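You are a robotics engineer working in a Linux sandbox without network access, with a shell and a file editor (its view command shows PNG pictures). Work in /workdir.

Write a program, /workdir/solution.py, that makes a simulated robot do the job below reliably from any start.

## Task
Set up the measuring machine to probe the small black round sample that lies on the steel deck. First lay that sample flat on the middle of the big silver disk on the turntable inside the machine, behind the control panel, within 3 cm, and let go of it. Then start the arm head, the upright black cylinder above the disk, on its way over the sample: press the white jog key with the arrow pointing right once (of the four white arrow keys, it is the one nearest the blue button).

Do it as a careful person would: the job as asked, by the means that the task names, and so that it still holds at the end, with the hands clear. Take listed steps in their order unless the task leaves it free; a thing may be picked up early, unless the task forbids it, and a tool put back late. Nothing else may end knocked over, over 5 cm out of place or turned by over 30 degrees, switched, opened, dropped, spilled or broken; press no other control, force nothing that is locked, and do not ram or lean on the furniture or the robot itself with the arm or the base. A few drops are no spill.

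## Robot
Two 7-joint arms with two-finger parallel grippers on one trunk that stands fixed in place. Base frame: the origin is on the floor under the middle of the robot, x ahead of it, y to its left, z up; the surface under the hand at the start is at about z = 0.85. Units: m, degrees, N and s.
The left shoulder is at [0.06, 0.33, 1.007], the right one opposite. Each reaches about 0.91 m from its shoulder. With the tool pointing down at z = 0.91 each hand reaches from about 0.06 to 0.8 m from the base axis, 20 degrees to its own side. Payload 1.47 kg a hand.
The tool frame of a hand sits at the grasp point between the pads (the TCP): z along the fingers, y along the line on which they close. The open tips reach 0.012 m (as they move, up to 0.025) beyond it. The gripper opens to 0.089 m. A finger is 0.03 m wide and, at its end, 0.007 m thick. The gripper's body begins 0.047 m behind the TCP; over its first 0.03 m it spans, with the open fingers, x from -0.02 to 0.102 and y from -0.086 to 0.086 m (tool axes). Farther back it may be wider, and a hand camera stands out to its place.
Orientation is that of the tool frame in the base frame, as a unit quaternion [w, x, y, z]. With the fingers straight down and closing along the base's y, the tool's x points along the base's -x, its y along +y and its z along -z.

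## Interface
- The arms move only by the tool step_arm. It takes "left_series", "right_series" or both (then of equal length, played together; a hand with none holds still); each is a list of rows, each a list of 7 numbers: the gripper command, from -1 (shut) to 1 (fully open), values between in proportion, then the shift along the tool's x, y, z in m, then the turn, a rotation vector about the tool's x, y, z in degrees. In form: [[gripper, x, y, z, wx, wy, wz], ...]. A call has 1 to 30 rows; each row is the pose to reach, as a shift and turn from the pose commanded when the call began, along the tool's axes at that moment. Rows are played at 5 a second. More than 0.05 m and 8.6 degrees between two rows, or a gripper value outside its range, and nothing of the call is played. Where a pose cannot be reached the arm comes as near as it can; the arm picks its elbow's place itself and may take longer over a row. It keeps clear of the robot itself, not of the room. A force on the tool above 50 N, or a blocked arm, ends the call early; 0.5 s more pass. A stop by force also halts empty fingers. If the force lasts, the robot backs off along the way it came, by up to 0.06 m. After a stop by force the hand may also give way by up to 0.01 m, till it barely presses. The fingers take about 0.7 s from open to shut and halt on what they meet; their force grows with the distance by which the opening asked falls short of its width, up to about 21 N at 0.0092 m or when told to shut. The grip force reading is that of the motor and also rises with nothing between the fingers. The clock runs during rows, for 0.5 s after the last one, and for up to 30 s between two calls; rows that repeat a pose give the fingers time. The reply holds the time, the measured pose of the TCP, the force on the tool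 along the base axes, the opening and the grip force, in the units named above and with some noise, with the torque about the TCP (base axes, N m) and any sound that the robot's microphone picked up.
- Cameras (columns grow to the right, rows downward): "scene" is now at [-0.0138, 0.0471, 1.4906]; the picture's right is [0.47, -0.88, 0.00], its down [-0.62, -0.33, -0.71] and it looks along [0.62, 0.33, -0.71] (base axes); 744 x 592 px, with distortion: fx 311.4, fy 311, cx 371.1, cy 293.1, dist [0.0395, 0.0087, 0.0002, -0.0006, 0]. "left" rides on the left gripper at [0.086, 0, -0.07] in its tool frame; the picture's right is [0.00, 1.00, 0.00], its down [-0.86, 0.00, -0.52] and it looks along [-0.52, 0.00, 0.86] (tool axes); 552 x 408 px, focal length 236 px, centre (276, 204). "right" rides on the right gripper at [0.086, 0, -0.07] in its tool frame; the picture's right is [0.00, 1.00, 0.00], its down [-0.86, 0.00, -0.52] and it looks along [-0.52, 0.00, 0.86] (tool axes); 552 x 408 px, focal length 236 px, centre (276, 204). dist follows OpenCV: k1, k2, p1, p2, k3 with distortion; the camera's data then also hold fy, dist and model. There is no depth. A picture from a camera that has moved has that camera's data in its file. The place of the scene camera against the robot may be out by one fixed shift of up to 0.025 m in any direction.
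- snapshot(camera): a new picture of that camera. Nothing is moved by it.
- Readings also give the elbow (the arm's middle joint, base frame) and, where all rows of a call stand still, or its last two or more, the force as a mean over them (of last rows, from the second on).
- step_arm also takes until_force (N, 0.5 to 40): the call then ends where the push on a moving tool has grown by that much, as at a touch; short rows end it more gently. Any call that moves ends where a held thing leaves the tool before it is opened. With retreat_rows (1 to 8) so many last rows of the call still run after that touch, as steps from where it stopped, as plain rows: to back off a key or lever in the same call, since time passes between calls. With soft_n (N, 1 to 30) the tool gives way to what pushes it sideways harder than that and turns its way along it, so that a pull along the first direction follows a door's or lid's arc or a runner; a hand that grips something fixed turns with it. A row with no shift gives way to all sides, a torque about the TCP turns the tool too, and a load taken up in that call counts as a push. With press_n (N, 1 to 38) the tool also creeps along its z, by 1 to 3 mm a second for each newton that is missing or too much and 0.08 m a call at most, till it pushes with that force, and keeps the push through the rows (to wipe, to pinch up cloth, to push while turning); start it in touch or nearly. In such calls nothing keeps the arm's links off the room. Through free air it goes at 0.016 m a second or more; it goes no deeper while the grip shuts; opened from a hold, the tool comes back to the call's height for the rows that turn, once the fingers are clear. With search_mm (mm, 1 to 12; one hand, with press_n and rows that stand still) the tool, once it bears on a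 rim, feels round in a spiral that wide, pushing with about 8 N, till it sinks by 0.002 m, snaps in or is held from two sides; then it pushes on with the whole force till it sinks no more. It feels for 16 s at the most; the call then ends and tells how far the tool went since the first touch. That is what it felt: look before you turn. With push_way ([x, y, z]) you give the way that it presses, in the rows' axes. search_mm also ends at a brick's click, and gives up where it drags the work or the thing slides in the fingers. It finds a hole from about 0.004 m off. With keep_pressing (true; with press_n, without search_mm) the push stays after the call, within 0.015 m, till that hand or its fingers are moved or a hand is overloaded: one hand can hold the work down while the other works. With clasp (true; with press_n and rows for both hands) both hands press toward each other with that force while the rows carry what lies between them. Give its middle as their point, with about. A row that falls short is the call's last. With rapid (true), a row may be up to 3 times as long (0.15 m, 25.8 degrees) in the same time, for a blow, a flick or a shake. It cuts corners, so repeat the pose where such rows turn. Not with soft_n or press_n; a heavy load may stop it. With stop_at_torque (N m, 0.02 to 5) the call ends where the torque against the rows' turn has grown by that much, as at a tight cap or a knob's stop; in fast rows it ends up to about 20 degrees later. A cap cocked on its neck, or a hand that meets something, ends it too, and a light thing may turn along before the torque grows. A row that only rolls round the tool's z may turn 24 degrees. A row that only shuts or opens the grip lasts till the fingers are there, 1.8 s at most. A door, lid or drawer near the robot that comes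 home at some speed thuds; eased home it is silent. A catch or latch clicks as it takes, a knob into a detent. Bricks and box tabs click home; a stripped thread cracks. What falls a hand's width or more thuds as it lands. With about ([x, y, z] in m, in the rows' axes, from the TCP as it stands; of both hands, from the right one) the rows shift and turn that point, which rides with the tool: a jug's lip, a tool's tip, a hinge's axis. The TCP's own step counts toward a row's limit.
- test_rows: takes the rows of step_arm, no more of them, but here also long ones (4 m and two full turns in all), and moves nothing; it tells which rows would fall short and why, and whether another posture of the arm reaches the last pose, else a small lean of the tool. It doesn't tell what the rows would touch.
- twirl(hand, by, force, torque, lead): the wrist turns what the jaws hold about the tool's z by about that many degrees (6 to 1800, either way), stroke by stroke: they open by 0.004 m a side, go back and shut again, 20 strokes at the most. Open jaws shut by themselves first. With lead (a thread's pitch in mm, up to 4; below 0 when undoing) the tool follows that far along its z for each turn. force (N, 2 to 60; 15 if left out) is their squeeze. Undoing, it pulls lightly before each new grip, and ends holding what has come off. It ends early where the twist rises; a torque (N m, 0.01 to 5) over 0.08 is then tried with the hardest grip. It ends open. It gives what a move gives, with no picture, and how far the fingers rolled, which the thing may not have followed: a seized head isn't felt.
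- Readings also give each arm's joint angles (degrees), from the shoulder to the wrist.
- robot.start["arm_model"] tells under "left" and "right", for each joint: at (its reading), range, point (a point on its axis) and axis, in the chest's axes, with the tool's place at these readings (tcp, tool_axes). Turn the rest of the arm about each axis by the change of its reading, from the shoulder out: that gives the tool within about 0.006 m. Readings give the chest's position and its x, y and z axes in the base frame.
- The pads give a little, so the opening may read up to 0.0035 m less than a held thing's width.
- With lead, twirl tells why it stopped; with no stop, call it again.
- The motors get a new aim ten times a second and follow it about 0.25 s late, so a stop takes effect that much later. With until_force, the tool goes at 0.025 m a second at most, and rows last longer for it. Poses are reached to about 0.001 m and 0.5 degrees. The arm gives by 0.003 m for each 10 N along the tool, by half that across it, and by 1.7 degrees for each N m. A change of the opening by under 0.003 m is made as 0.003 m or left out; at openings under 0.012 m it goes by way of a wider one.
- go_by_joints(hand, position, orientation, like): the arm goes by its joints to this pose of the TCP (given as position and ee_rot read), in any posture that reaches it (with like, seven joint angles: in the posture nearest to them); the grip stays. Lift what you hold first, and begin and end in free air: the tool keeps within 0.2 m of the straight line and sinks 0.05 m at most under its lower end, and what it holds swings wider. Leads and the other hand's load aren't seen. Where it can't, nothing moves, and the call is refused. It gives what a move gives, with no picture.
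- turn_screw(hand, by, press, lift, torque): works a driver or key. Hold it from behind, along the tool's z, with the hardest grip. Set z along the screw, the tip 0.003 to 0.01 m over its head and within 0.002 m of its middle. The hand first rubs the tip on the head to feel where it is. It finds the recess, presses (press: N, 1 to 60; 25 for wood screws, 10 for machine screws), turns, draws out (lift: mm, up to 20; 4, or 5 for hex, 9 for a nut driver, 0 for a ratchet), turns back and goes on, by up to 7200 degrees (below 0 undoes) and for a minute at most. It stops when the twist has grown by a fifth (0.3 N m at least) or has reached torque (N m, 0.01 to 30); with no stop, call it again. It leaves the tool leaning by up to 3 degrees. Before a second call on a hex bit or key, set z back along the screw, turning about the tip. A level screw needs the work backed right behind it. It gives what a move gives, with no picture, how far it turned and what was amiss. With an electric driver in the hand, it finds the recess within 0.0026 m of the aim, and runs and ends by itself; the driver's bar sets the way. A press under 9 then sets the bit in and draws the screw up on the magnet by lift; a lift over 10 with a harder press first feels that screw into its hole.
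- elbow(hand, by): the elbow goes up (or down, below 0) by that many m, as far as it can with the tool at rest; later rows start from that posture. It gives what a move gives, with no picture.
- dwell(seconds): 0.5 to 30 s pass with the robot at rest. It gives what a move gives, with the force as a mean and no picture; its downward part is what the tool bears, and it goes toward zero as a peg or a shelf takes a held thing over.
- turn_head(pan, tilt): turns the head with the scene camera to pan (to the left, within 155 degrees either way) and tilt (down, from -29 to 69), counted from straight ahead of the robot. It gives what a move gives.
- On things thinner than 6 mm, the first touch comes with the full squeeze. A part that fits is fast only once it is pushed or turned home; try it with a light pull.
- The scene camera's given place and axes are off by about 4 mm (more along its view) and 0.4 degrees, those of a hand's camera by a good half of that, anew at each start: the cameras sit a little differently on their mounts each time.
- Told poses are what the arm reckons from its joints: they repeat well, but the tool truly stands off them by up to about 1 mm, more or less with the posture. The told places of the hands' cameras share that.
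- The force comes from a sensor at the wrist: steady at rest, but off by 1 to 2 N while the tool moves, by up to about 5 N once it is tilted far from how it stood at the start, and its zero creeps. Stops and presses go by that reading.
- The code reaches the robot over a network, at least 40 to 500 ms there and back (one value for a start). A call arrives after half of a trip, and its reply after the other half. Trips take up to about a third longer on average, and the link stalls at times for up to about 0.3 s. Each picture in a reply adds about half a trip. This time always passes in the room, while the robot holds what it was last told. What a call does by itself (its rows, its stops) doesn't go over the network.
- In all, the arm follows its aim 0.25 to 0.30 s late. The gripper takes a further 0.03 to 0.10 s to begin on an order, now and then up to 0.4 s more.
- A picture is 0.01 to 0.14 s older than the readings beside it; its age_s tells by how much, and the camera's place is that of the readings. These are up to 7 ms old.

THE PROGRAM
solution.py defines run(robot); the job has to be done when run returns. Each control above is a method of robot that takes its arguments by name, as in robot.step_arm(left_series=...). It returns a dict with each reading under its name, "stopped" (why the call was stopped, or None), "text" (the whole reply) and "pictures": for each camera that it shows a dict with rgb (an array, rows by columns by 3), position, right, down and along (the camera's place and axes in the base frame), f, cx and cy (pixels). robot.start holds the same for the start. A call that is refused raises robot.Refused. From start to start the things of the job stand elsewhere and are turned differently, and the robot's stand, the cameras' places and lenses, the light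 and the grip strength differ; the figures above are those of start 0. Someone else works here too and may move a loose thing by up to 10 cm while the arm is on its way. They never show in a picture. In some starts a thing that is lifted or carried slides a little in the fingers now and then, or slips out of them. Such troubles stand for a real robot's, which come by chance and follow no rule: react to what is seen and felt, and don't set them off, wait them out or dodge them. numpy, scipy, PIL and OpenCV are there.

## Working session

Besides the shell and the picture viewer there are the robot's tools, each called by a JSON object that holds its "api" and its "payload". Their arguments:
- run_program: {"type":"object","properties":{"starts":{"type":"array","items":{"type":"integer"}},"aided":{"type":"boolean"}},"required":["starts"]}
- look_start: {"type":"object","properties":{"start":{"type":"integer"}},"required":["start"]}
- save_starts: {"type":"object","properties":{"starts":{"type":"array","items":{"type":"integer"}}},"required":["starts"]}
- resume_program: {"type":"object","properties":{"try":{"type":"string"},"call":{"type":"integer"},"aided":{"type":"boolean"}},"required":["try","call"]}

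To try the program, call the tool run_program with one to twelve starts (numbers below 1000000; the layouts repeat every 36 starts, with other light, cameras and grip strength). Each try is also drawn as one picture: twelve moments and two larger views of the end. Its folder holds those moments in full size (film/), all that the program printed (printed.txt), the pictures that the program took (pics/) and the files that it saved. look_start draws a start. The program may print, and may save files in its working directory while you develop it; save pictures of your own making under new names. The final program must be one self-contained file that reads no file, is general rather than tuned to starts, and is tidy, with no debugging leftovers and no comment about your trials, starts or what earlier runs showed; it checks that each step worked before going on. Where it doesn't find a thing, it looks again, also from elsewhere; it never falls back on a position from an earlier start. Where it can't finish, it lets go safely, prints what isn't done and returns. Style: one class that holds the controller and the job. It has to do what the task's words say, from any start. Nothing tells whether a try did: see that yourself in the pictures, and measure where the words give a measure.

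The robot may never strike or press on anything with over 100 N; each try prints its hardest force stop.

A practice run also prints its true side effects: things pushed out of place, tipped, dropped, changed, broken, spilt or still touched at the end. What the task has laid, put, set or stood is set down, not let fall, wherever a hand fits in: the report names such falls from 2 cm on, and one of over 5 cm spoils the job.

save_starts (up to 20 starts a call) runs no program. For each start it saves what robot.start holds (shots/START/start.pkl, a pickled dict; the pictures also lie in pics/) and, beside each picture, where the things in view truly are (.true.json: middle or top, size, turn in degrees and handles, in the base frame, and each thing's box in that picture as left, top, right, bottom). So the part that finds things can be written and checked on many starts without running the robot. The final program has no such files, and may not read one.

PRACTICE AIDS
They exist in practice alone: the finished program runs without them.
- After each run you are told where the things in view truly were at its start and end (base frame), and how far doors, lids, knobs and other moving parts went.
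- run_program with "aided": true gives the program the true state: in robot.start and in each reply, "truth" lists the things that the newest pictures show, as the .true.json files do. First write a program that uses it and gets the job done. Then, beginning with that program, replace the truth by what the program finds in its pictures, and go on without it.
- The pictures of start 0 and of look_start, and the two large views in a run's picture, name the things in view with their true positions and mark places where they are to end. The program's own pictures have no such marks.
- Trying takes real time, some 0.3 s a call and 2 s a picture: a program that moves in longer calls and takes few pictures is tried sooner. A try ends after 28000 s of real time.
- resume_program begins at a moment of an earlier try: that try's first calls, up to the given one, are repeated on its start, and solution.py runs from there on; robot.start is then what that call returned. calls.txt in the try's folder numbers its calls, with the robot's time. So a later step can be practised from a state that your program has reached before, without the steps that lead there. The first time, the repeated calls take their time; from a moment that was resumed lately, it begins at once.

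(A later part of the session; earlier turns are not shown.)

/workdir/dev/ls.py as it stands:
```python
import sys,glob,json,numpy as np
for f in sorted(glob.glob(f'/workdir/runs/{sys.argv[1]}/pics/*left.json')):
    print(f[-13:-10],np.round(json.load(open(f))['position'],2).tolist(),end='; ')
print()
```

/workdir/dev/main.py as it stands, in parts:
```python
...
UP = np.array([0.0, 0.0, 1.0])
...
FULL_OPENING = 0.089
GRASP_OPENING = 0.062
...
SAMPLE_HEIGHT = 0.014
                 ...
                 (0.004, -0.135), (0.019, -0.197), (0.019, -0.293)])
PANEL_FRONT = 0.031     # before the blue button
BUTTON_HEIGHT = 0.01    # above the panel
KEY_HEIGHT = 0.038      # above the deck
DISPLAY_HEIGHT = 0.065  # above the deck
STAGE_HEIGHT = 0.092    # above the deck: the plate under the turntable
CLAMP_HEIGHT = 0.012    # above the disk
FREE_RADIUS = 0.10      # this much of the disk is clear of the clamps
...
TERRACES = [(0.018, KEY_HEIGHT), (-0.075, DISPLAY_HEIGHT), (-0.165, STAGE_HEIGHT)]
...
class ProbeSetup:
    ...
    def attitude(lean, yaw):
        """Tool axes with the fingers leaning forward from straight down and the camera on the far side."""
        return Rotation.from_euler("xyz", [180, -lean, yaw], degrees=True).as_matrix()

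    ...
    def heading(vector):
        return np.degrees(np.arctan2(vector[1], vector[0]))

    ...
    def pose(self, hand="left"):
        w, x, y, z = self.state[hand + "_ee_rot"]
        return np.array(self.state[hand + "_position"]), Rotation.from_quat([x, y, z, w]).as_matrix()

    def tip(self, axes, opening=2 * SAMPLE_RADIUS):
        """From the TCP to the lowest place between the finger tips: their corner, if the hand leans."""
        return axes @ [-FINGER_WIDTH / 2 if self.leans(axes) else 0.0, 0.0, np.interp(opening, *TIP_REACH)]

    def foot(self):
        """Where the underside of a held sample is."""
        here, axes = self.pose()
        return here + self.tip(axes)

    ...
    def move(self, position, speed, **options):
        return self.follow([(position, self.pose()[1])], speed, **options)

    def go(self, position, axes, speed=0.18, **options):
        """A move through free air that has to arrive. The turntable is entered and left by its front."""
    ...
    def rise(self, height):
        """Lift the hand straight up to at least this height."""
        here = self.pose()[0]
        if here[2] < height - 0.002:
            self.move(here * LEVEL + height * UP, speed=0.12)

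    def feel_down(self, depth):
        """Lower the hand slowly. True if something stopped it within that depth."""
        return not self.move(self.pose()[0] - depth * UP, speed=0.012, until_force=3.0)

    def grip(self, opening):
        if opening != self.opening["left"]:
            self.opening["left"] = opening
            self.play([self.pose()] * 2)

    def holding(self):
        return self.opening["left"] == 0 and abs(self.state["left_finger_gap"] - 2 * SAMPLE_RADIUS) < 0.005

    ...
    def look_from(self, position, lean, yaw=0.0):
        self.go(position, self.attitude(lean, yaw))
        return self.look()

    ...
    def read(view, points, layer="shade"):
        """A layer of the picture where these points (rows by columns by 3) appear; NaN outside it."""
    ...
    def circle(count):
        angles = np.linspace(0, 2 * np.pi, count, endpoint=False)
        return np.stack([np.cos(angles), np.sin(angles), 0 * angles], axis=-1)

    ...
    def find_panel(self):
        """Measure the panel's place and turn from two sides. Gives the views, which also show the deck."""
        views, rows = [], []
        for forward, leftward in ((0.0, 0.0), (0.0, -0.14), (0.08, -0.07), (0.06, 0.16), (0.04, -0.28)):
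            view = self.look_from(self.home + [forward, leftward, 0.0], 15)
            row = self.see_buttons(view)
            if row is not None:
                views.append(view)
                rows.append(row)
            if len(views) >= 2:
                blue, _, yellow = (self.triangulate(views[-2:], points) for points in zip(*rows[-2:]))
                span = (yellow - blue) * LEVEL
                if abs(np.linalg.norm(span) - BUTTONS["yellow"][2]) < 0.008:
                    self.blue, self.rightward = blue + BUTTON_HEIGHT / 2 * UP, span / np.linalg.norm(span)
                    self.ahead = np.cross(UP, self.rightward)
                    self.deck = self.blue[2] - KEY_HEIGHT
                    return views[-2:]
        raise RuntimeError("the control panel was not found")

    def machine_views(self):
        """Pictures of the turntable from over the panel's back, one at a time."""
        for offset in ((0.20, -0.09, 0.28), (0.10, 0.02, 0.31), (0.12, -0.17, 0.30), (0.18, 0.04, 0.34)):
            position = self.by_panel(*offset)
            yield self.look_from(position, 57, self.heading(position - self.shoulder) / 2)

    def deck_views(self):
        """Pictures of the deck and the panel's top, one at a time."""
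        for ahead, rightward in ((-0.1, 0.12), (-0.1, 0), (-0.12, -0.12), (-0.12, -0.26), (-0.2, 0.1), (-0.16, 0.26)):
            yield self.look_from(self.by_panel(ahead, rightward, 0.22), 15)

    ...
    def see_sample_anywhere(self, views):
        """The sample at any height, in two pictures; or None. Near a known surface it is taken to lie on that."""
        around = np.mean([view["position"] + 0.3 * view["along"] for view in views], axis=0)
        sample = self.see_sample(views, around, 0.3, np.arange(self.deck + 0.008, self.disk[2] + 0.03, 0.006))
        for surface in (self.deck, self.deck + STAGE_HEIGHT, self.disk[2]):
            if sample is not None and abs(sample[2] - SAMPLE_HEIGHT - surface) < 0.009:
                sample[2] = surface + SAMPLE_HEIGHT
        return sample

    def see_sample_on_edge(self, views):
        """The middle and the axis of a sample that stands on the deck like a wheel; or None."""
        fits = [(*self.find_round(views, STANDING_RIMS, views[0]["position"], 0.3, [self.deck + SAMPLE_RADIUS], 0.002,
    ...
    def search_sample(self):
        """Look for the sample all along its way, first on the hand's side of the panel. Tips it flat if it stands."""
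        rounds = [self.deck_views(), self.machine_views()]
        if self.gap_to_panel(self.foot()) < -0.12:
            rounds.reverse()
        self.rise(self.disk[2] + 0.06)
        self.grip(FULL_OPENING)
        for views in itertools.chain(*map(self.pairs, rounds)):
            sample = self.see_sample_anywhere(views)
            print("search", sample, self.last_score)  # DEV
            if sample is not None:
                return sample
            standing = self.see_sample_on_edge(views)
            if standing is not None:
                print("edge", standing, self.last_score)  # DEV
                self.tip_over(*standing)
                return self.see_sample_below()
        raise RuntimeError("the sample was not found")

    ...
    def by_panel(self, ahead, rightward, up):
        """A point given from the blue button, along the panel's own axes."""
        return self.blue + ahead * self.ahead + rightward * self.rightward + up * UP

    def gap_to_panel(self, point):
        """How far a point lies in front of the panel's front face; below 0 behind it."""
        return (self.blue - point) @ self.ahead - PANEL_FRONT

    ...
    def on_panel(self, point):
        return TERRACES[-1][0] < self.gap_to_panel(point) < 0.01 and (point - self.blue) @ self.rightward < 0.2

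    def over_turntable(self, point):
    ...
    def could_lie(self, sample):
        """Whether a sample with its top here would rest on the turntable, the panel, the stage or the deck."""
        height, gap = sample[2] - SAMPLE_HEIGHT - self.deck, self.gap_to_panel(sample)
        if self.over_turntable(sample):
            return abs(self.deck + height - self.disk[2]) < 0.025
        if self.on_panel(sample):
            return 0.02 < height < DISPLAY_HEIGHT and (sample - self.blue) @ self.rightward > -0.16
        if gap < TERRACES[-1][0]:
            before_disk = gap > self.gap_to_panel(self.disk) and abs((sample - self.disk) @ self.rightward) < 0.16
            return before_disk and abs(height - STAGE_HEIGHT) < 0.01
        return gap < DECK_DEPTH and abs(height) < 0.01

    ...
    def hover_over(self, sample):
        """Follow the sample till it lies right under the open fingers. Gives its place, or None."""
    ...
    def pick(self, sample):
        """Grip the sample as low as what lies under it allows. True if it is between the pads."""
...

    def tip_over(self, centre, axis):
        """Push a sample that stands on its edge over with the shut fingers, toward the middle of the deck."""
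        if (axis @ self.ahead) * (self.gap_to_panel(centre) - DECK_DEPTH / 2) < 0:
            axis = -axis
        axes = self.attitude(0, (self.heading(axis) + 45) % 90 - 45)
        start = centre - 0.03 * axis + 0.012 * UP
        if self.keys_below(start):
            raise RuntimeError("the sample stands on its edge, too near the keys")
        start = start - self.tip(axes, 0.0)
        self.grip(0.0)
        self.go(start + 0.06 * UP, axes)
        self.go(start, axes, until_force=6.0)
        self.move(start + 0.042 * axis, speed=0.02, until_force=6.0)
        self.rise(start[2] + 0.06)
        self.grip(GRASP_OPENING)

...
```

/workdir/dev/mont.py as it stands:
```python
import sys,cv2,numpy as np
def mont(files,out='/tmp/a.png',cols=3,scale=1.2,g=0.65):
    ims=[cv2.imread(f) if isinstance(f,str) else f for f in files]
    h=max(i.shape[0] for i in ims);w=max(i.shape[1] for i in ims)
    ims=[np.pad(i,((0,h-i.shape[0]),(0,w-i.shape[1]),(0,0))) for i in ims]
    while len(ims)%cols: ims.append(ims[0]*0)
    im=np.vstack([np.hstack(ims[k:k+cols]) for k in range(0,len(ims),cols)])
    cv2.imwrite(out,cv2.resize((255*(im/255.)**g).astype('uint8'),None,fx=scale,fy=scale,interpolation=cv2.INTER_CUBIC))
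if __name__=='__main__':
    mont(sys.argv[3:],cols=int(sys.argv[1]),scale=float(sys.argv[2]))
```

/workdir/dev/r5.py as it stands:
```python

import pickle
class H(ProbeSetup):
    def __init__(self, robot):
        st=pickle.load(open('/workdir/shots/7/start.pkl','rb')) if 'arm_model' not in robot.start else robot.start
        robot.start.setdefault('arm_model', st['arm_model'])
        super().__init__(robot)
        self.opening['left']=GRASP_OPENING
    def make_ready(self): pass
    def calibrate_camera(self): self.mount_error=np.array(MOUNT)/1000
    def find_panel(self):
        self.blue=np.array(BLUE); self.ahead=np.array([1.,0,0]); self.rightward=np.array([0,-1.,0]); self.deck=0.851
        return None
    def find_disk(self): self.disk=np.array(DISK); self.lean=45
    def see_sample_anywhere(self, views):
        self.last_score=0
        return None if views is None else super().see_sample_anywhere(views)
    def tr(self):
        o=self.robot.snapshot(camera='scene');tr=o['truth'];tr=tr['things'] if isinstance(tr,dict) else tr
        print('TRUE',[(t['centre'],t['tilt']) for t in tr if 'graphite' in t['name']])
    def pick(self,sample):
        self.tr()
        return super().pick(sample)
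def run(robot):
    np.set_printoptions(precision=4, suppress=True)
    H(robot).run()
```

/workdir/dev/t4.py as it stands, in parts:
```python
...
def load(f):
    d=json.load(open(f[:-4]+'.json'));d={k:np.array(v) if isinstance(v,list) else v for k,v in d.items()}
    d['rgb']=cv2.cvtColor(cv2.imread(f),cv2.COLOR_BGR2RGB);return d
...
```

{"api": "resume_program", "payload": {"try": "013_start7", "call": 54, "aided": true}}

```text
start 7: the program ran to its end; ended at 270 s after 112 calls; force stops 0; side effects: none; picture: runs/016_start7/film.png
truly, at the start (base frame, m): graphite sample middle [0.415, 0.146, 0.857], turned -9.0 degrees; middle of the circular disk top [0.9, 0.182, 0.998], turned -90.0 degrees; jog right key middle [0.472, 0.178, 0.885], slid to -0.0 (shut 0.0, open 0.002); jog down key middle [0.454, 0.214, 0.885], slid to -0.0 (shut 0.0, open 0.002); jog left key middle [0.472, 0.25, 0.885], slid to -0.0 (shut 0.0, open 0.002); jog up key middle [0.493, 0.214, 0.885], slid to -0.0 (shut 0.0, open 0.002); speed dial middle [0.487, 0.312, 0.89], turned to 60.0 degrees (shut 0.0, open 120.0); scan key middle [0.468, -0.035, 0.885], slid to -0.0 (shut 0.0, open 0.002); home key middle [0.468, 0.115, 0.885], slid to -0.0 (shut 0.0, open 0.002); measure key middle [0.468, 0.015, 0.885], slid to -0.0 (shut 0.0, open 0.002); emergency stop middle [0.547, -0.028, 0.905], slid to -0.0 (shut 0.0, open 0.006); zero key middle [0.468, 0.065, 0.885], slid to -0.0 (shut 0.0, open 0.002); spray bottle trigger middle [0.54, -0.353, 1.075], turned to -0.0 degrees (shut 0.0, open 20.0); axis dial middle [0.487, 0.408, 0.89], turned to 0.0 degrees (shut 0.0, open 120.0); alumina sample middle [0.477, -0.189, 0.859], turned -90.0 degrees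; steel sample middle [0.539, -0.158, 0.858], turned -90.0 degrees
truly, at the end (base frame, m): graphite sample middle [0.905, 0.179, 1.005], turned -95.0 degrees; middle of the circular disk top [0.9, 0.182, 0.998], turned -90.0 degrees; jog right key middle [0.472, 0.178, 0.885], slid to -0.0 (shut 0.0, open 0.002); jog down key middle [0.454, 0.214, 0.885], slid to -0.0 (shut 0.0, open 0.002); jog left key middle [0.472, 0.25, 0.885], slid to -0.0 (shut 0.0, open 0.002); jog up key middle [0.493, 0.214, 0.885], slid to -0.0 (shut 0.0, open 0.002); speed dial middle [0.487, 0.312, 0.89], turned to 60.0 degrees (shut 0.0, open 120.0); home key middle [0.468, 0.115, 0.885], slid to -0.0 (shut 0.0, open 0.002); zero key middle [0.468, 0.065, 0.885], slid to -0.0 (shut 0.0, open 0.002); spray bottle trigger middle [0.54, -0.353, 1.075], turned to -0.0 degrees (shut 0.0, open 20.0); axis dial middle [0.487, 0.408, 0.89], turned to 0.0 degrees (shut 0.0, open 120.0); measure key middle [0.468, 0.015, 0.885], slid to -0.0 (shut 0.0, open 0.002); mains switch middle [0.557, 0.405, 0.89], turned to 90.0 degrees (shut 0.0, open 90.0); scan key middle [0.468, -0.035, 0.885], slid to -0.0 (shut 0.0, open 0.002); emergency stop middle [0.547, -0.028, 0.905], slid to -0.0 (shut 0.0, open 0.006); front disk clamp middle [0.738, 0.189, 1.002], turned to 0.0 degrees (shut 0.0, open 90.0)
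truly, parts that move: jog right key slides from 0 (shut) to 2 (open) mm: -0 at the start, -0 to -0 on the way, -0 at the end; jog down key slides from 0 (shut) to 2 (open) mm: -0 at the start, -0 to -0 on the way, -0 at the end; jog left key slides from 0 (shut) to 2 (open) mm: -0 at the start, -0 to -0 on the way, -0 at the end; jog up key slides from 0 (shut) to 2 (open) mm: -0 at the start, -0 to -0 on the way, -0 at the end; speed dial turns from 0 (shut) to 120 (open) degrees: 60 at the start, 60 to 60 on the way, 60 at the end; scan key slides from 0 (shut) to 2 (open) mm: -0 at the start, -0 to -0 on the way, -0 at the end; home key slides from 0 (shut) to 2 (open) mm: -0 at the start, -0 to -0 on the way, -0 at the end; measure key slides from 0 (shut) to 2 (open) mm: -0 at the start, -0 to -0 on the way, -0 at the end
[0.4695 0.1147 0.8872] [0.903  0.1807 0.9992] 45 None 0.0
search None 0.25283998
edge (array([0.3192, 0.1955, 0.871 ]), array([0.8315, 0.5556, 0.    ])) 0.9775553
hover [0.3407 0.2148 0.865 ] 0.99 110.7
TRUE [([0.339, 0.215, 0.857], 0)]
floor 0.851 None 0.99
leg [0.341 0.215 0.869] 0.0397 0.0381 122.0
down False [0.3403 0.2131 0.865 ] 0.99
hover [0.3403 0.2136 0.865 ] 0.99 127.8
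TRUE [([0.338, 0.214, 0.857], 0)]
floor 0.8511 None 0.99
leg [0.34  0.214 0.869] 0.0392 0.0392 138.8
leg [0.35  0.093 0.869] 0.0392 0.0016 140.4
down False [0.3433 0.1733 0.8651] 1.0
hover [0.3433 0.1748 0.8651] 0.99 148.4
TRUE [([0.342, 0.175, 0.857], 0)]
floor 0.8511 None 0.99
leg [0.342 0.175 0.869] 0.0392 0.0392 160.0
leg [ 0.358 -0.021  0.869] 0.0392 0.0392 162.3
down True [ 0.3599 -0.0205  0.8651] 0.97
hover [ 0.3604 -0.0215  0.8651] 1.0 171.6
TRUE [([0.359, -0.019, 0.857], 0)]
floor 0.8519 [ 0.3599 -0.021   0.8659] 0.88
leg [ 0.36  -0.021  0.87 ] 0.0392 0.0392 183.1
leg [0.498 0.084 0.918] 0.0392 0.0 185.3
down False None 0.31
search [0.4545 0.0505 0.8959] 0.9246069
hover [0.454  0.0505 0.8959] 0.82 205.0
TRUE [([0.454, 0.051, 0.892], 17)]
floor 0.8909 None 0.82
leg [ 0.358 -0.02   0.869] 0.04 0.04 213.1
down True [ 0.3594 -0.0233  0.8659] 0.95
hover [ 0.3594 -0.0243  0.8659] 0.99 221.7
TRUE [([0.358, -0.022, 0.857], 0)]
floor 0.8519 [ 0.3589 -0.0238  0.8659] 0.88
leg [ 0.358 -0.023  0.87 ] 0.0397 0.0397 233.2
leg [0.904 0.178 1.016] 0.0397 0.0392 238.7
down True [0.9068 0.1778 1.0132] 1.0
far [0.907  0.1777 1.0132] 0.98
key [0.4729 0.178  0.8872] click 559
```

```bash
cd /workdir; python3 dev/ls.py 014_start4; sed -n 30,62p runs/014_start4/calls.txt | tr '\n' ';'; echo; head -3 runs/014_start4/printed.txt; for r in 013_start0 013_start3 013_start4 012_start3 012_start4; do echo $r; grep -A1 DROP runs/$r/printed.txt; done
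```

```text
000 [0.2, 0.26, 1.29]; 005 [0.42, 0.22, 1.21]; 007 [0.43, 0.22, 1.21]; 009 [0.42, 0.08, 1.21]; 012 [0.66, 0.2, 1.28]; 014 [0.56, 0.09, 1.31]; 020 [0.44, 0.14, 1.0]; 033 [0.44, -0.03, 0.98]; 036 [0.36, -0.03, 1.04]; 040 [0.36, -0.03, 0.99]; 051 [0.78, 0.2, 1.2]; 055 [0.66, 0.2, 1.28]; 057 [0.56, 0.1, 1.31]; 060 [0.58, 0.28, 1.3]; 062 [0.64, 0.07, 1.34]; 065 [0.43, -0.01, 1.2]; 067 [0.43, 0.11, 1.2]; 070 [0.41, 0.23, 1.2]; 072 [0.41, 0.37, 1.2]; 075 [0.33, 0.01, 1.2]; 077 [0.37, -0.15, 1.2]; 
30 47.4 s step_arm;31 51.0 s step_arm;32 51.2 s snapshot;33 52.3 s step_arm;34 54.2 s step_arm;35 55.4 s step_arm;36 59.6 s step_arm;37 61.3 s step_arm;38 63.1 s dwell;39 63.3 s snapshot;40 65.2 s step_arm;41 66.6 s step_arm;42 66.8 s snapshot;43 68.3 s step_arm;44 70.3 s step_arm;45 70.5 s snapshot;46 72.6 s step_arm;47 72.8 s snapshot;48 76.3 s step_arm;49 76.5 s snapshot;50 80.4 s step_arm;51 80.6 s snapshot;52 84.9 s step_arm;53 85.1 s snapshot;54 86.7 s step_arm;55 87.0 s snapshot;56 90.5 s step_arm;57 90.8 s snapshot;58 94.4 s step_arm;59 94.7 s snapshot;60 99.6 s step_arm;61 99.8 s snapshot;62 103.6 s step_arm;
mount [ 1.2 -3.   0.9] 0.93
[0.4686 0.1131 0.8883] [0.9036 0.18   0.9963] 45 [0.3513 0.1389 0.8643] 1.0
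hover [0.3513 0.1394 0.8643] 0.98 24.3
013_start0
DROP 0.525 [0.522 0.099 0.934] None None
TRUE [([0.489, 0.09, 0.887], 0)]
013_start3
DROP 0.572 [0.574 0.139 0.934] None None
TRUE [([0.498, 0.131, 0.889], 7)]
013_start4
DROP 0.62 [0.621 0.175 0.961] None None
TRUE [([0.618, 0.226, 0.881], 0)]
012_start3
DROP 0.468 [0.475 0.065 0.906] None None
TRUE [([0.451, 0.048, 0.892], 15)]
012_start4
DROP 0.468 [0.476 0.068 0.905] None None
TRUE [([0.452, 0.051, 0.892], 16)]
```

```bash
cd /workdir; python3 dev/ls.py 013_start4; python3 dev/mont.py 3 1.0 runs/014_start4/pics/{055,057,060,062}_left.png runs/013_start4/pics/{056,058}_left.png
```

```text
000 [0.2, 0.26, 1.29]; 005 [0.42, 0.22, 1.21]; 007 [0.42, 0.22, 1.21]; 009 [0.43, 0.08, 1.21]; 012 [0.66, 0.2, 1.28]; 014 [0.56, 0.09, 1.31]; 020 [0.44, 0.14, 1.0]; 033 [0.44, -0.02, 0.98]; 036 [0.36, -0.03, 1.04]; 040 [0.36, -0.03, 0.99]; 051 [0.65, 0.19, 1.16]; 056 [0.66, 0.2, 1.28]; 058 [0.56, 0.09, 1.31]; 061 [0.58, 0.28, 1.3]; 063 [0.64, 0.07, 1.34]; 
```

View /tmp/a.png

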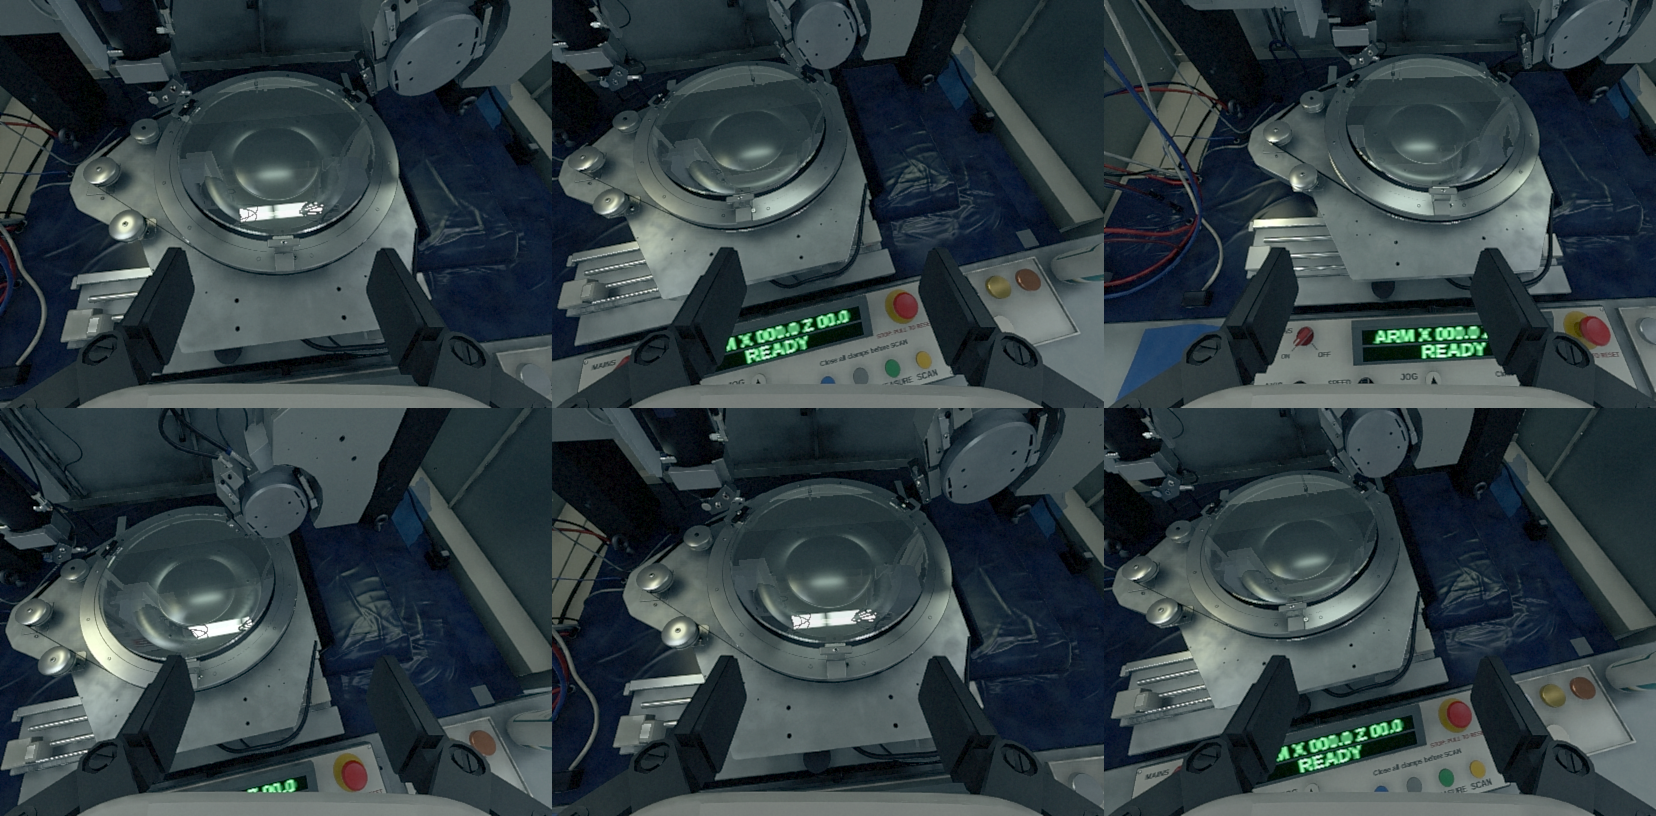

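```bash
cd /workdir; cat > dev/r6.py <<'EOF'
def run(robot):
    np.set_printoptions(precision=4, suppress=True)
    J=H(robot);J.calibrate_camera();J.find_panel();J.find_disk()
    J.rise(1.06);J.grip(FULL_OPENING)
    for off,lean in [((0.06,-0.17,0.10),30),((0.06,-0.09,0.10),30),((0.06,-0.01,0.10),30),((0.06,0.07,0.10),30),((0.0,-0.15,0.08),45),((0.07,-0.15,0.07),30)]:
        v=J.look_from(J.by_panel(*off),lean);print(v['position'])
    J.tr()
EOF
cat > dev/res.sh <<'EOF'
#!/bin/bash
# res.sh RUN [extra harness]
P=/workdir/runs/$1/printed.txt
python3 - "$P" > /tmp/hdr.py <<'PY'
import re,sys
t=open(sys.argv[1]).read()
m=re.search(r'mount \[(.*?)\]',t).group(1).split();b=re.search(r'^\[(.*?)\] \[(.*?)\]',t,re.M)
print('MOUNT=',[float(x) for x in m]);print('BLUE=',[float(x) for x in b.group(1).split()]);print('DISK=',[float(x) for x in b.group(2).split()])
PY
(cat /workdir/dev/main.py /tmp/hdr.py; sed "s#st=pickle.load.*#st={'arm_model':{'left':{'point':[[0.06,0.33,0.0]]}}}#" /workdir/dev/r5.py; [ -n "$2" ] && cat /workdir/dev/$2) > /workdir/solution.py
python3 -m py_compile /workdir/solution.py
EOF
chmod +x dev/res.sh; dev/res.sh 014_start4 r6.py
```

```text
(no output)
```

{"api": "resume_program", "payload": {"try": "014_start4", "call": 42, "aided": true}}

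```text
start 4: the program ran to its end; ended at 82 s after 14 calls; force stops 0; side effects: sample graphite was dropped, not set down; graphite sample was let fall 15 cm into its place; picture: runs/017_start4/film.png
truly, at the start (base frame, m): graphite sample middle [0.35, 0.14, 0.857], turned -19.0 degrees; middle of the circular disk top [0.9, 0.182, 0.998], turned -90.0 degrees; jog right key middle [0.472, 0.178, 0.885], slid to -0.0 (shut 0.0, open 0.002); jog down key middle [0.454, 0.214, 0.885], slid to -0.0 (shut 0.0, open 0.002); jog left key middle [0.472, 0.25, 0.885], slid to -0.0 (shut 0.0, open 0.002); scan key middle [0.468, -0.035, 0.885], slid to -0.0 (shut 0.0, open 0.002); speed dial middle [0.487, 0.312, 0.89], turned to 60.0 degrees (shut 0.0, open 120.0); measure key middle [0.468, 0.015, 0.885], slid to -0.0 (shut 0.0, open 0.002); jog up key middle [0.493, 0.214, 0.885], slid to -0.0 (shut 0.0, open 0.002); spray bottle trigger middle [0.54, -0.353, 1.075], turned to -0.0 degrees (shut 0.0, open 20.0); zero key middle [0.468, 0.065, 0.885], slid to -0.0 (shut 0.0, open 0.002); home key middle [0.468, 0.115, 0.885], slid to -0.0 (shut 0.0, open 0.002); emergency stop middle [0.547, -0.028, 0.905], slid to -0.0 (shut 0.0, open 0.006); axis dial middle [0.487, 0.408, 0.89], turned to 0.0 degrees (shut 0.0, open 120.0); alumina sample middle [0.477, -0.189, 0.859], turned -90.0 degrees; mains switch middle [0.557, 0.405, 0.89], turned to 90.0 degrees (shut 0.0, open 90.0)
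truly, at the end (base frame, m): graphite sample middle [0.626, 0.28, 0.881], turned 56.0 degrees; middle of the circular disk top [0.9, 0.182, 0.998], turned -90.0 degrees; jog right key middle [0.472, 0.178, 0.885], slid to -0.0 (shut 0.0, open 0.002); speed dial middle [0.487, 0.312, 0.89], turned to 60.0 degrees (shut 0.0, open 120.0); jog up key middle [0.493, 0.214, 0.885], slid to -0.0 (shut 0.0, open 0.002); jog left key middle [0.472, 0.25, 0.885], slid to -0.0 (shut 0.0, open 0.002); jog down key middle [0.454, 0.214, 0.885], slid to -0.0 (shut 0.0, open 0.002); mains switch middle [0.557, 0.405, 0.89], turned to 90.0 degrees (shut 0.0, open 90.0); axis dial middle [0.487, 0.408, 0.89], turned to 0.0 degrees (shut 0.0, open 120.0); home key middle [0.468, 0.115, 0.885], slid to -0.0 (shut 0.0, open 0.002); front disk clamp middle [0.738, 0.189, 1.002], turned to 0.0 degrees (shut 0.0, open 90.0); zero key middle [0.468, 0.065, 0.885], slid to -0.0 (shut 0.0, open 0.002); measure key middle [0.468, 0.015, 0.885], slid to -0.0 (shut 0.0, open 0.002); second belt pulley middle [0.798, 0.406, 0.963], turned to -0.0 degrees (shut 0.0, open 360.0); emergency stop middle [0.547, -0.028, 0.905], slid to -0.0 (shut 0.0, open 0.006); spray bottle trigger middle [0.54, -0.353, 1.075], turned to -0.0 degrees (shut 0.0, open 20.0)
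truly, parts that move: jog right key slides from 0 (shut) to 2 (open) mm: -0 at the start, -0 to -0 on the way, -0 at the end; jog down key slides from 0 (shut) to 2 (open) mm: -0 at the start, -0 to -0 on the way, -0 at the end; jog left key slides from 0 (shut) to 2 (open) mm: -0 at the start, -0 to -0 on the way, -0 at the end; scan key slides from 0 (shut) to 2 (open) mm: -0 at the start, -0 to -0 on the way, -0 at the end; speed dial turns from 0 (shut) to 120 (open) degrees: 60 at the start, 60 to 60 on the way, 60 at the end; measure key slides from 0 (shut) to 2 (open) mm: -0 at the start, -0 to -0 on the way, -0 at the end; jog up key slides from 0 (shut) to 2 (open) mm: -0 at the start, -0 to -0 on the way, -0 at the end; spray bottle trigger turns from 0 (shut) to 20 (open) degrees: -0 at the start, -0 to -0 on the way, -0 at the end
[0.5688 0.2853 1.0918]
[0.5698 0.2058 1.0932]
[0.5698 0.1259 1.0917]
[0.569  0.0449 1.0929]
[0.4794 0.2654 1.0782]
[0.5805 0.2652 1.0612]
TRUE [([0.626, 0.28, 0.881], 0)]
```

```bash
cd /workdir; python3 dev/ls.py 017_start4; python3 dev/mont.py 3 1.0 $(ls runs/017_start4/pics/*left.png | tail -6)
```

```text
053 [0.78, 0.2, 1.2]; 057 [0.57, 0.28, 1.09]; 059 [0.57, 0.2, 1.09]; 061 [0.57, 0.12, 1.09]; 064 [0.57, 0.04, 1.09]; 066 [0.48, 0.26, 1.08]; 068 [0.58, 0.26, 1.06]; 
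```

View /tmp/a.png

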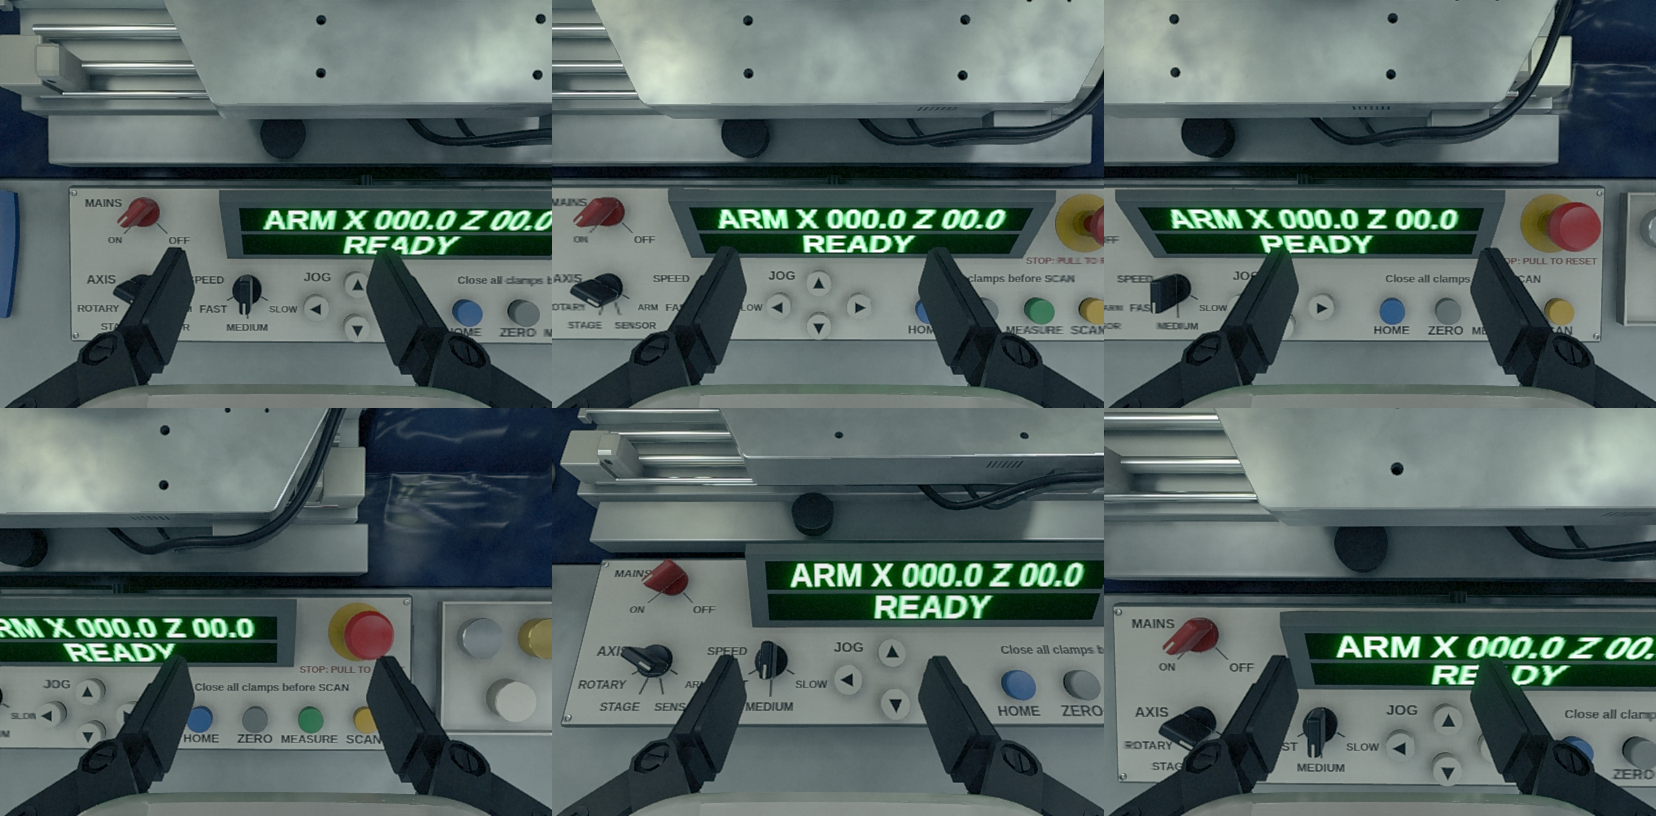

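```bash
cd /workdir; cp dev/main.py dev/main_v2.py; python3 - <<'EOF'
p='/workdir/dev/main.py'
s=open(p).read()
def rep(a,b):
    global s
    assert s.count(a)==1,(a,s.count(a))
    s=s.replace(a,b)
rep('''PANEL_FRONT = 0.031     # before the blue button
BUTTON_HEIGHT = 0.01    # above the panel
''','''PANEL_FRONT = 0.031     # before the blue button
PANEL_DEPTH = 0.145     # from its front to its back
SLOT_DEPTH = 0.169      # from the panel's front to the middle of the slot between it and the stage
SLOT_HEIGHT = 0.024     # above the deck: the slot's floor
PANEL_HEIGHT = 0.029    # above the deck
''')
rep('''KEY_HEIGHT = 0.038      # above the deck
''','''KEY_HEIGHT = 0.038      # above the deck
''')
rep('blue + BUTTON_HEIGHT / 2 * UP, span','blue + (KEY_HEIGHT - PANEL_HEIGHT) / 2 * UP, span')
rep('''    def deck_views(self):''','''    def slot_views(self):
        """Pictures of the slot behind the panel, one at a time."""
        for rightward in (-0.18, -0.09, 0.0):
            yield self.look_from(self.by_panel(0.03, rightward, 0.11), 35)

    def deck_views(self):''')
rep('''                sample[2] = surface + SAMPLE_HEIGHT
        return sample
''','''                sample[2] = surface + SAMPLE_HEIGHT
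        if sample is not None and self.on_panel(sample):
            sample[2] = max(sample[2], self.deck + PANEL_HEIGHT + SAMPLE_HEIGHT)
        return sample
''')
rep('rounds = [self.deck_views(), self.machine_views()]','rounds = [self.deck_views(), self.slot_views(), self.machine_views()]')
rep('''        return TERRACES[-1][0] < self.gap_to_panel(point) < 0.01 and (point - self.blue) @ self.rightward < 0.2
''','''        return -PANEL_DEPTH < self.gap_to_panel(point) < 0.01 and (point - self.blue) @ self.rightward < 0.2

    def in_slot(self, sample):
        return (-SLOT_DEPTH - 0.035 < self.gap_to_panel(sample) < -PANEL_DEPTH
                and -0.36 < (sample - self.blue) @ self.rightward < 0.12
                and abs(sample[2] - SAMPLE_HEIGHT - self.deck - SLOT_HEIGHT) < 0.01)
''')
rep('''        """Whether a sample with its top here would rest on the turntable, the panel, the stage or the deck."""''',
    '''        """Whether a sample with its top here would rest on something."""''')
rep('''        if gap < TERRACES[-1][0]:
            before_disk = gap > self.gap_to_panel(self.disk) and abs((sample - self.disk) @ self.rightward) < 0.16
            return before_disk and abs(height - STAGE_HEIGHT) < 0.01
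''','''        if gap < -PANEL_DEPTH:
            before_disk = gap > self.gap_to_panel(self.disk) and abs((sample - self.disk) @ self.rightward) < 0.16
            return self.in_slot(sample) or (before_disk and abs(height - STAGE_HEIGHT) < 0.01)
''')
rep('''    def tip_over(self, centre, axis):''','''    def fish_out(self, sample):
        """Grip a sample in the slot and draw it from under the stage's edge. True if it is between the pads."""
        axes = self.attitude(10, self.heading(self.ahead))
        inward = -(SLOT_DEPTH + self.gap_to_panel(sample)) * self.ahead
        entry = sample - inward - self.tip(axes)
        self.grip(GRASP_OPENING)
        self.go(entry + 0.09 * UP, axes)
        if not (self.move(entry + 0.004 * UP, speed=0.05, until_force=4.0) and self.feel_down(0.03)):
            return False
        print("slot floor", self.foot())  # DEV
        self.move(self.pose()[0] + 0.7 * inward + 0.003 * UP, speed=0.02, until_force=4.0)
        self.grip(0.0)
        print("slot grip", self.foot(), self.state["left_finger_gap"])  # DEV
        self.move(self.pose()[0] - inward + 0.012 * UP, speed=0.02, until_force=4.0)
        print("slot out", self.foot(), self.state["left_finger_gap"], self.state["stopped"])  # DEV
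        return self.holding()

    def tip_over(self, centre, axis):''')
rep('''            if sample is not None:
                sample = self.hover_over(sample)
            if sample is None:
                continue
            if self.pick(sample):
''','''            if sample is not None and not self.in_slot(sample):
                sample = self.hover_over(sample)
            if sample is None:
                continue
            if self.fish_out(sample) if self.in_slot(sample) else self.pick(sample):
''')
open(p,'w').write(s)
EOF
dev/res.sh 014_start4
```

```text
(no output)
```

{"api": "resume_program", "payload": {"try": "014_start4", "call": 42, "aided": true}}

```text
start 4: the program ran to its end; ended at 161 s after 53 calls; force stops 0; side effects: none; picture: runs/018_start4/film.png
truly, at the start (base frame, m): graphite sample middle [0.35, 0.14, 0.857], turned -19.0 degrees; middle of the circular disk top [0.9, 0.182, 0.998], turned -90.0 degrees; jog right key middle [0.472, 0.178, 0.885], slid to -0.0 (shut 0.0, open 0.002); jog down key middle [0.454, 0.214, 0.885], slid to -0.0 (shut 0.0, open 0.002); jog left key middle [0.472, 0.25, 0.885], slid to -0.0 (shut 0.0, open 0.002); scan key middle [0.468, -0.035, 0.885], slid to -0.0 (shut 0.0, open 0.002); speed dial middle [0.487, 0.312, 0.89], turned to 60.0 degrees (shut 0.0, open 120.0); measure key middle [0.468, 0.015, 0.885], slid to -0.0 (shut 0.0, open 0.002); jog up key middle [0.493, 0.214, 0.885], slid to -0.0 (shut 0.0, open 0.002); spray bottle trigger middle [0.54, -0.353, 1.075], turned to -0.0 degrees (shut 0.0, open 20.0); zero key middle [0.468, 0.065, 0.885], slid to -0.0 (shut 0.0, open 0.002); home key middle [0.468, 0.115, 0.885], slid to -0.0 (shut 0.0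, open 0.002); emergency stop middle [0.547, -0.028, 0.905], slid to -0.0 (shut 0.0, open 0.006); axis dial middle [0.487, 0.408, 0.89], turned to 0.0 degrees (shut 0.0, open 120.0); alumina sample middle [0.477, -0.189, 0.859], turned -90.0 degrees; mains switch middle [0.557, 0.405, 0.89], turned to 90.0 degrees (shut 0.0, open 90.0)
truly, at the end (base frame, m): graphite sample middle [0.901, 0.18, 1.005], turned 95.0 degrees; middle of the circular disk top [0.9, 0.182, 0.998], turned -90.0 degrees; jog right key middle [0.472, 0.178, 0.885], slid to -0.0 (shut 0.0, open 0.002); jog down key middle [0.454, 0.214, 0.885], slid to -0.0 (shut 0.0, open 0.002); jog left key middle [0.472, 0.25, 0.885], slid to -0.0 (shut 0.0, open 0.002); jog up key middle [0.493, 0.214, 0.885], slid to -0.0 (shut 0.0, open 0.002); speed dial middle [0.487, 0.312, 0.89], turned to 60.0 degrees (shut 0.0, open 120.0); home key middle [0.468, 0.115, 0.885], slid to -0.0 (shut 0.0, open 0.002); zero key middle [0.468, 0.065, 0.885], slid to -0.0 (shut 0.0, open 0.002); spray bottle trigger middle [0.54, -0.353, 1.075], turned to -0.0 degrees (shut 0.0, open 20.0); axis dial middle [0.487, 0.408, 0.89], turned to 0.0 degrees (shut 0.0, open 120.0); measure key middle [0.468, 0.015, 0.885], slid to -0.0 (shut 0.0, open 0.002); mains switch middle [0.557, 0.405, 0.89], turned to 90.0 degrees (shut 0.0, open 90.0); scan key middle [0.468, -0.035, 0.885], slid to -0.0 (shut 0.0, open 0.002); emergency stop middle [0.547, -0.028, 0.905], slid to -0.0 (shut 0.0, open 0.006); front disk clamp middle [0.738, 0.189, 1.002], turned to 0.0 degrees (shut 0.0, open 90.0)
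truly, parts that move: jog right key slides from 0 (shut) to 2 (open) mm: -0 at the start, -0 to -0 on the way, -0 at the end; jog down key slides from 0 (shut) to 2 (open) mm: -0 at the start, -0 to -0 on the way, -0 at the end; jog left key slides from 0 (shut) to 2 (open) mm: -0 at the start, -0 to -0 on the way, -0 at the end; scan key slides from 0 (shut) to 2 (open) mm: -0 at the start, -0 to -0 on the way, -0 at the end; speed dial turns from 0 (shut) to 120 (open) degrees: 60 at the start, 60 to 60 on the way, 60 at the end; measure key slides from 0 (shut) to 2 (open) mm: -0 at the start, -0 to -0 on the way, -0 at the end; jog up key slides from 0 (shut) to 2 (open) mm: -0 at the start, -0 to -0 on the way, -0 at the end; spray bottle trigger turns from 0 (shut) to 20 (open) degrees: -0 at the start, -0 to -0 on the way, -0 at the end
[0.4686 0.1131 0.8883] [0.9036 0.18   0.9963] 45 None 0.0
search None 0.57745236
search None 0.45599693
search None 0.38434303
search [0.6286 0.2798 0.883 ] 0.9926636
slot floor [0.6073 0.2797 0.8712]
slot grip [0.6211 0.2803 0.8765] 0.0392
slot out [0.5992 0.2799 0.8857] 0.0392 None
leg [ 0.356 -0.021  0.868] 0.0392 0.0392 107.0
down True [ 0.3636 -0.0213  0.865 ] 0.94
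hover [ 0.3646 -0.0223  0.865 ] 0.98 115.7
TRUE [([0.362, -0.021, 0.857], 0)]
floor 0.851 [ 0.3646 -0.0218  0.865 ] 0.91
leg [ 0.364 -0.021  0.869] 0.0397 0.0397 126.9
leg [0.904 0.18  1.015] 0.0397 0.0397 132.0
down True [0.9035 0.1796 1.0103] 1.0
far [0.9041 0.179  1.0103] 0.99
key [0.4725 0.178  0.8883] click 342
```

```bash
cd /workdir; sed -n 36,46p runs/013_start4/calls.txt | tr '\n' ';'; dev/res.sh 013_start4
```

```text
36 56.0 s step_arm;37 57.7 s step_arm;38 59.5 s dwell;39 59.7 s snapshot;40 61.6 s step_arm;41 62.9 s step_arm;42 63.1 s snapshot;43 64.2 s step_arm;44 65.8 s step_arm;45 67.3 s step_arm;46 67.6 s snapshot;
```

{"api": "resume_program", "payload": {"try": "013_start4", "call": 42, "aided": true}}

```text
start 4: the program ran to its end; ended at 94 s after 10 calls; force stops 0; side effects: sample graphite was dropped, not set down; graphite sample was let fall 7 cm into its place; picture: runs/019_start4/film.png
truly, at the start (base frame, m): graphite sample middle [0.35, 0.14, 0.857], turned -19.0 degrees; middle of the circular disk top [0.9, 0.182, 0.998], turned -90.0 degrees; jog right key middle [0.472, 0.178, 0.885], slid to -0.0 (shut 0.0, open 0.002); jog down key middle [0.454, 0.214, 0.885], slid to -0.0 (shut 0.0, open 0.002); jog left key middle [0.472, 0.25, 0.885], slid to -0.0 (shut 0.0, open 0.002); scan key middle [0.468, -0.035, 0.885], slid to -0.0 (shut 0.0, open 0.002); speed dial middle [0.487, 0.312, 0.89], turned to 60.0 degrees (shut 0.0, open 120.0); measure key middle [0.468, 0.015, 0.885], slid to -0.0 (shut 0.0, open 0.002); jog up key middle [0.493, 0.214, 0.885], slid to -0.0 (shut 0.0, open 0.002); spray bottle trigger middle [0.54, -0.353, 1.075], turned to -0.0 degrees (shut 0.0, open 20.0);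 zero key middle [0.468, 0.065, 0.885], slid to -0.0 (shut 0.0, open 0.002); home key middle [0.468, 0.115, 0.885], slid to -0.0 (shut 0.0, open 0.002); emergency stop middle [0.547, -0.028, 0.905], slid to -0.0 (shut 0.0, open 0.006); axis dial middle [0.487, 0.408, 0.89], turned to 0.0 degrees (shut 0.0, open 120.0); alumina sample middle [0.477, -0.189, 0.859], turned -90.0 degrees; mains switch middle [0.557, 0.405, 0.89], turned to 90.0 degrees (shut 0.0, open 90.0)
truly, at the end (base frame, m): graphite sample middle [0.618, 0.226, 0.881], turned -147.0 degrees; middle of the circular disk top [0.9, 0.182, 0.998], turned -90.0 degrees; jog right key middle [0.472, 0.178, 0.885], slid to -0.0 (shut 0.0, open 0.002); jog down key middle [0.454, 0.214, 0.885], slid to -0.0 (shut 0.0, open 0.002); jog left key middle [0.472, 0.25, 0.885], slid to -0.0 (shut 0.0, open 0.002); jog up key middle [0.493, 0.214, 0.885], slid to -0.0 (shut 0.0, open 0.002); speed dial middle [0.487, 0.312, 0.89], turned to 60.0 degrees (shut 0.0, open 120.0); home key middle [0.468, 0.115, 0.885], slid to -0.0 (shut 0.0, open 0.002); zero key middle [0.468, 0.065, 0.885], slid to -0.0 (shut 0.0, open 0.002); spray bottle trigger middle [0.54, -0.353, 1.075], turned to -0.0 degrees (shut 0.0, open 20.0); axis dial middle [0.487, 0.408, 0.89], turned to 0.0 degrees (shut 0.0, open 120.0); measure key middle [0.468, 0.015, 0.885], slid to -0.0 (shut 0.0, open 0.002); mains switch middle [0.557, 0.405, 0.89], turned to 90.0 degrees (shut 0.0, open 90.0); scan key middle [0.468, -0.035, 0.885], slid to -0.0 (shut 0.0, open 0.002); emergency stop middle [0.547, -0.028, 0.905], slid to -0.0 (shut 0.0, open 0.006); front disk clamp middle [0.738, 0.189, 1.002], turned to 0.0 degrees (shut 0.0,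 open 90.0)
truly, parts that move: jog right key slides from 0 (shut) to 2 (open) mm: -0 at the start, -0 to -0 on the way, -0 at the end; jog down key slides from 0 (shut) to 2 (open) mm: -0 at the start, -0 to -0 on the way, -0 at the end; jog left key slides from 0 (shut) to 2 (open) mm: -0 at the start, -0 to -0 on the way, -0 at the end; scan key slides from 0 (shut) to 2 (open) mm: -0 at the start, -0 to -0 on the way, -0 at the end; speed dial turns from 0 (shut) to 120 (open) degrees: 60 at the start, 60 to 60 on the way, 60 at the end; measure key slides from 0 (shut) to 2 (open) mm: -0 at the start, -0 to -0 on the way, -0 at the end; jog up key slides from 0 (shut) to 2 (open) mm: -0 at the start, -0 to -0 on the way, -0 at the end; spray bottle trigger turns from 0 (shut) to 20 (open) degrees: -0 at the start, -0 to -0 on the way, -0 at the end
[0.4687 0.1132 0.888 ] [0.9027 0.1796 0.998 ] 45 None 0.0
search [1.0325 0.3048 1.022 ] 0.69761467
Not done: lay the sample on the middle of the disk; press the jog-right key (the hand did not get to [1.026 0.305 1.089]).
```

```bash
cd /workdir; python3 dev/ls.py 019_start4; cat runs/019_start4/calls.txt | tail -12 | tr '\n' ';'; cat dev/t4.py; python3 - <<'EOF'
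import json,glob,cv2,numpy as np
fs=sorted(glob.glob('/workdir/runs/019_start4/pics/*left.png'))[-2:]
ims=[]
for f in fs:
    c=json.load(open(f[:-4]+'.json'));im=cv2.imread(f)
    o=np.array([1.0325,0.3048,1.022])-c['position'];d=o@c['along'];u=c['cx']+c['f']*(o@c['right'])/d;v=c['cy']+c['f']*(o@c['down'])/d
    im=cv2.resize(im,None,fx=1.4,fy=1.4);cv2.circle(im,(int(u*1.4),int(v*1.4)),25,(0,0,255),1);ims.append(im)
cv2.imwrite('/tmp/a.png',np.hstack(ims))
EOF
```

```text
053 [0.65, 0.19, 1.16]; 058 [0.66, 0.2, 1.28]; 060 [0.56, 0.1, 1.31]; 
41 62.9 s step_arm;42 63.1 s snapshot;43 64.2 s step_arm;44 65.8 s step_arm;45 67.3 s step_arm;46 67.6 s snapshot;47 69.4 s step_arm;48 69.6 s snapshot;49 72.2 s step_arm;50 88.7 s step_arm;51 92.5 s step_arm;52 93.9 s step_arm;import sys,pickle,json,time,numpy as np,cv2,glob
sys.path.insert(0,'/workdir')
import solution as S
from scipy.spatial.transform import Rotation
np.set_printoptions(precision=4,suppress=True,linewidth=200)
A=np.array([[0,1,0],[-.8555,0,-.5178],[-.5178,0,.8555]])
class R:
    start=pickle.load(open('/workdir/shots/0/start.pkl','rb'));view=None
    @classmethod
    def snapshot(c,camera): return {'pictures':{'left':c.view}}
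def setpose(J,view):
    axes=np.array([view['right'],view['down'],view['along']]).T@A
    x,y,z,w=Rotation.from_matrix(axes).as_quat()
    J.state['left_ee_rot']=[w,x,y,z];J.state['left_position']=np.array(view['position'])-axes@[0.086,0,-0.07]
def prep(J,view):
    setpose(J,view);R.view=view;return J.look()
def load(f):
    d=json.load(open(f[:-4]+'.json'));d={k:np.array(v) if isinstance(v,list) else v for k,v in d.items()}
    d['rgb']=cv2.cvtColor(cv2.imread(f),cv2.COLOR_BGR2RGB);return d
def new(dy,first=None):
    J=S.ProbeSetup(R)
    J.blue=np.array([0.468,0.115+dy,0.888]);J.rightward=np.array([0,-1.,0]);J.ahead=np.array([1.,0,0]);J.disk=np.array([.9,.182+dy,.998]);J.lean=45
    if first is not None:
        J.look_from=lambda *a:prep(J,first);J.calibrate_camera()
    return J
if __name__=='__main__':
  for s,dy in [(0,0),(7,0),(10,.05)]:
    P=pickle.load(open(f'/workdir/runs/005_start{s}/shots.pkl','rb'))
    J=new(dy,P['o0']);V={k:prep(J,v) for k,v in P.items()}
    rows=[J.see_buttons(V[k]) for k in ('o0','o1')]
    print([J.triangulate([V['o0'],V['o1']],p) for p in zip(*rows)])
    print('disk',J.find_round([V['d0'],V['d1']],S.TURNTABLE_RIMS,J.by_panel(.4,0,0),.25,.85+np.arange(0.06,0.24,0.006),0.003))
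    for a,b in [('o0','o1'),('d0','d1'),('k0','k1'),('p1','p2')]:
        t=time.time();print(a,b,J.see_sample_anywhere([V[a],V[b]]),round(J.last_score,2),V[a]['truth'].get('graphite sample',{}).get('centre'),round(time.time()-t,1))
  J.state['left_position']=np.array([.36,.02,.87]);x,y,z,w=Rotation.from_matrix(J.reaching(J.state['left_position'])).as_quat();J.state['left_ee_rot']=[w,x,y,z]
  print(np.array(J.route(J.disk)).round(3))
```

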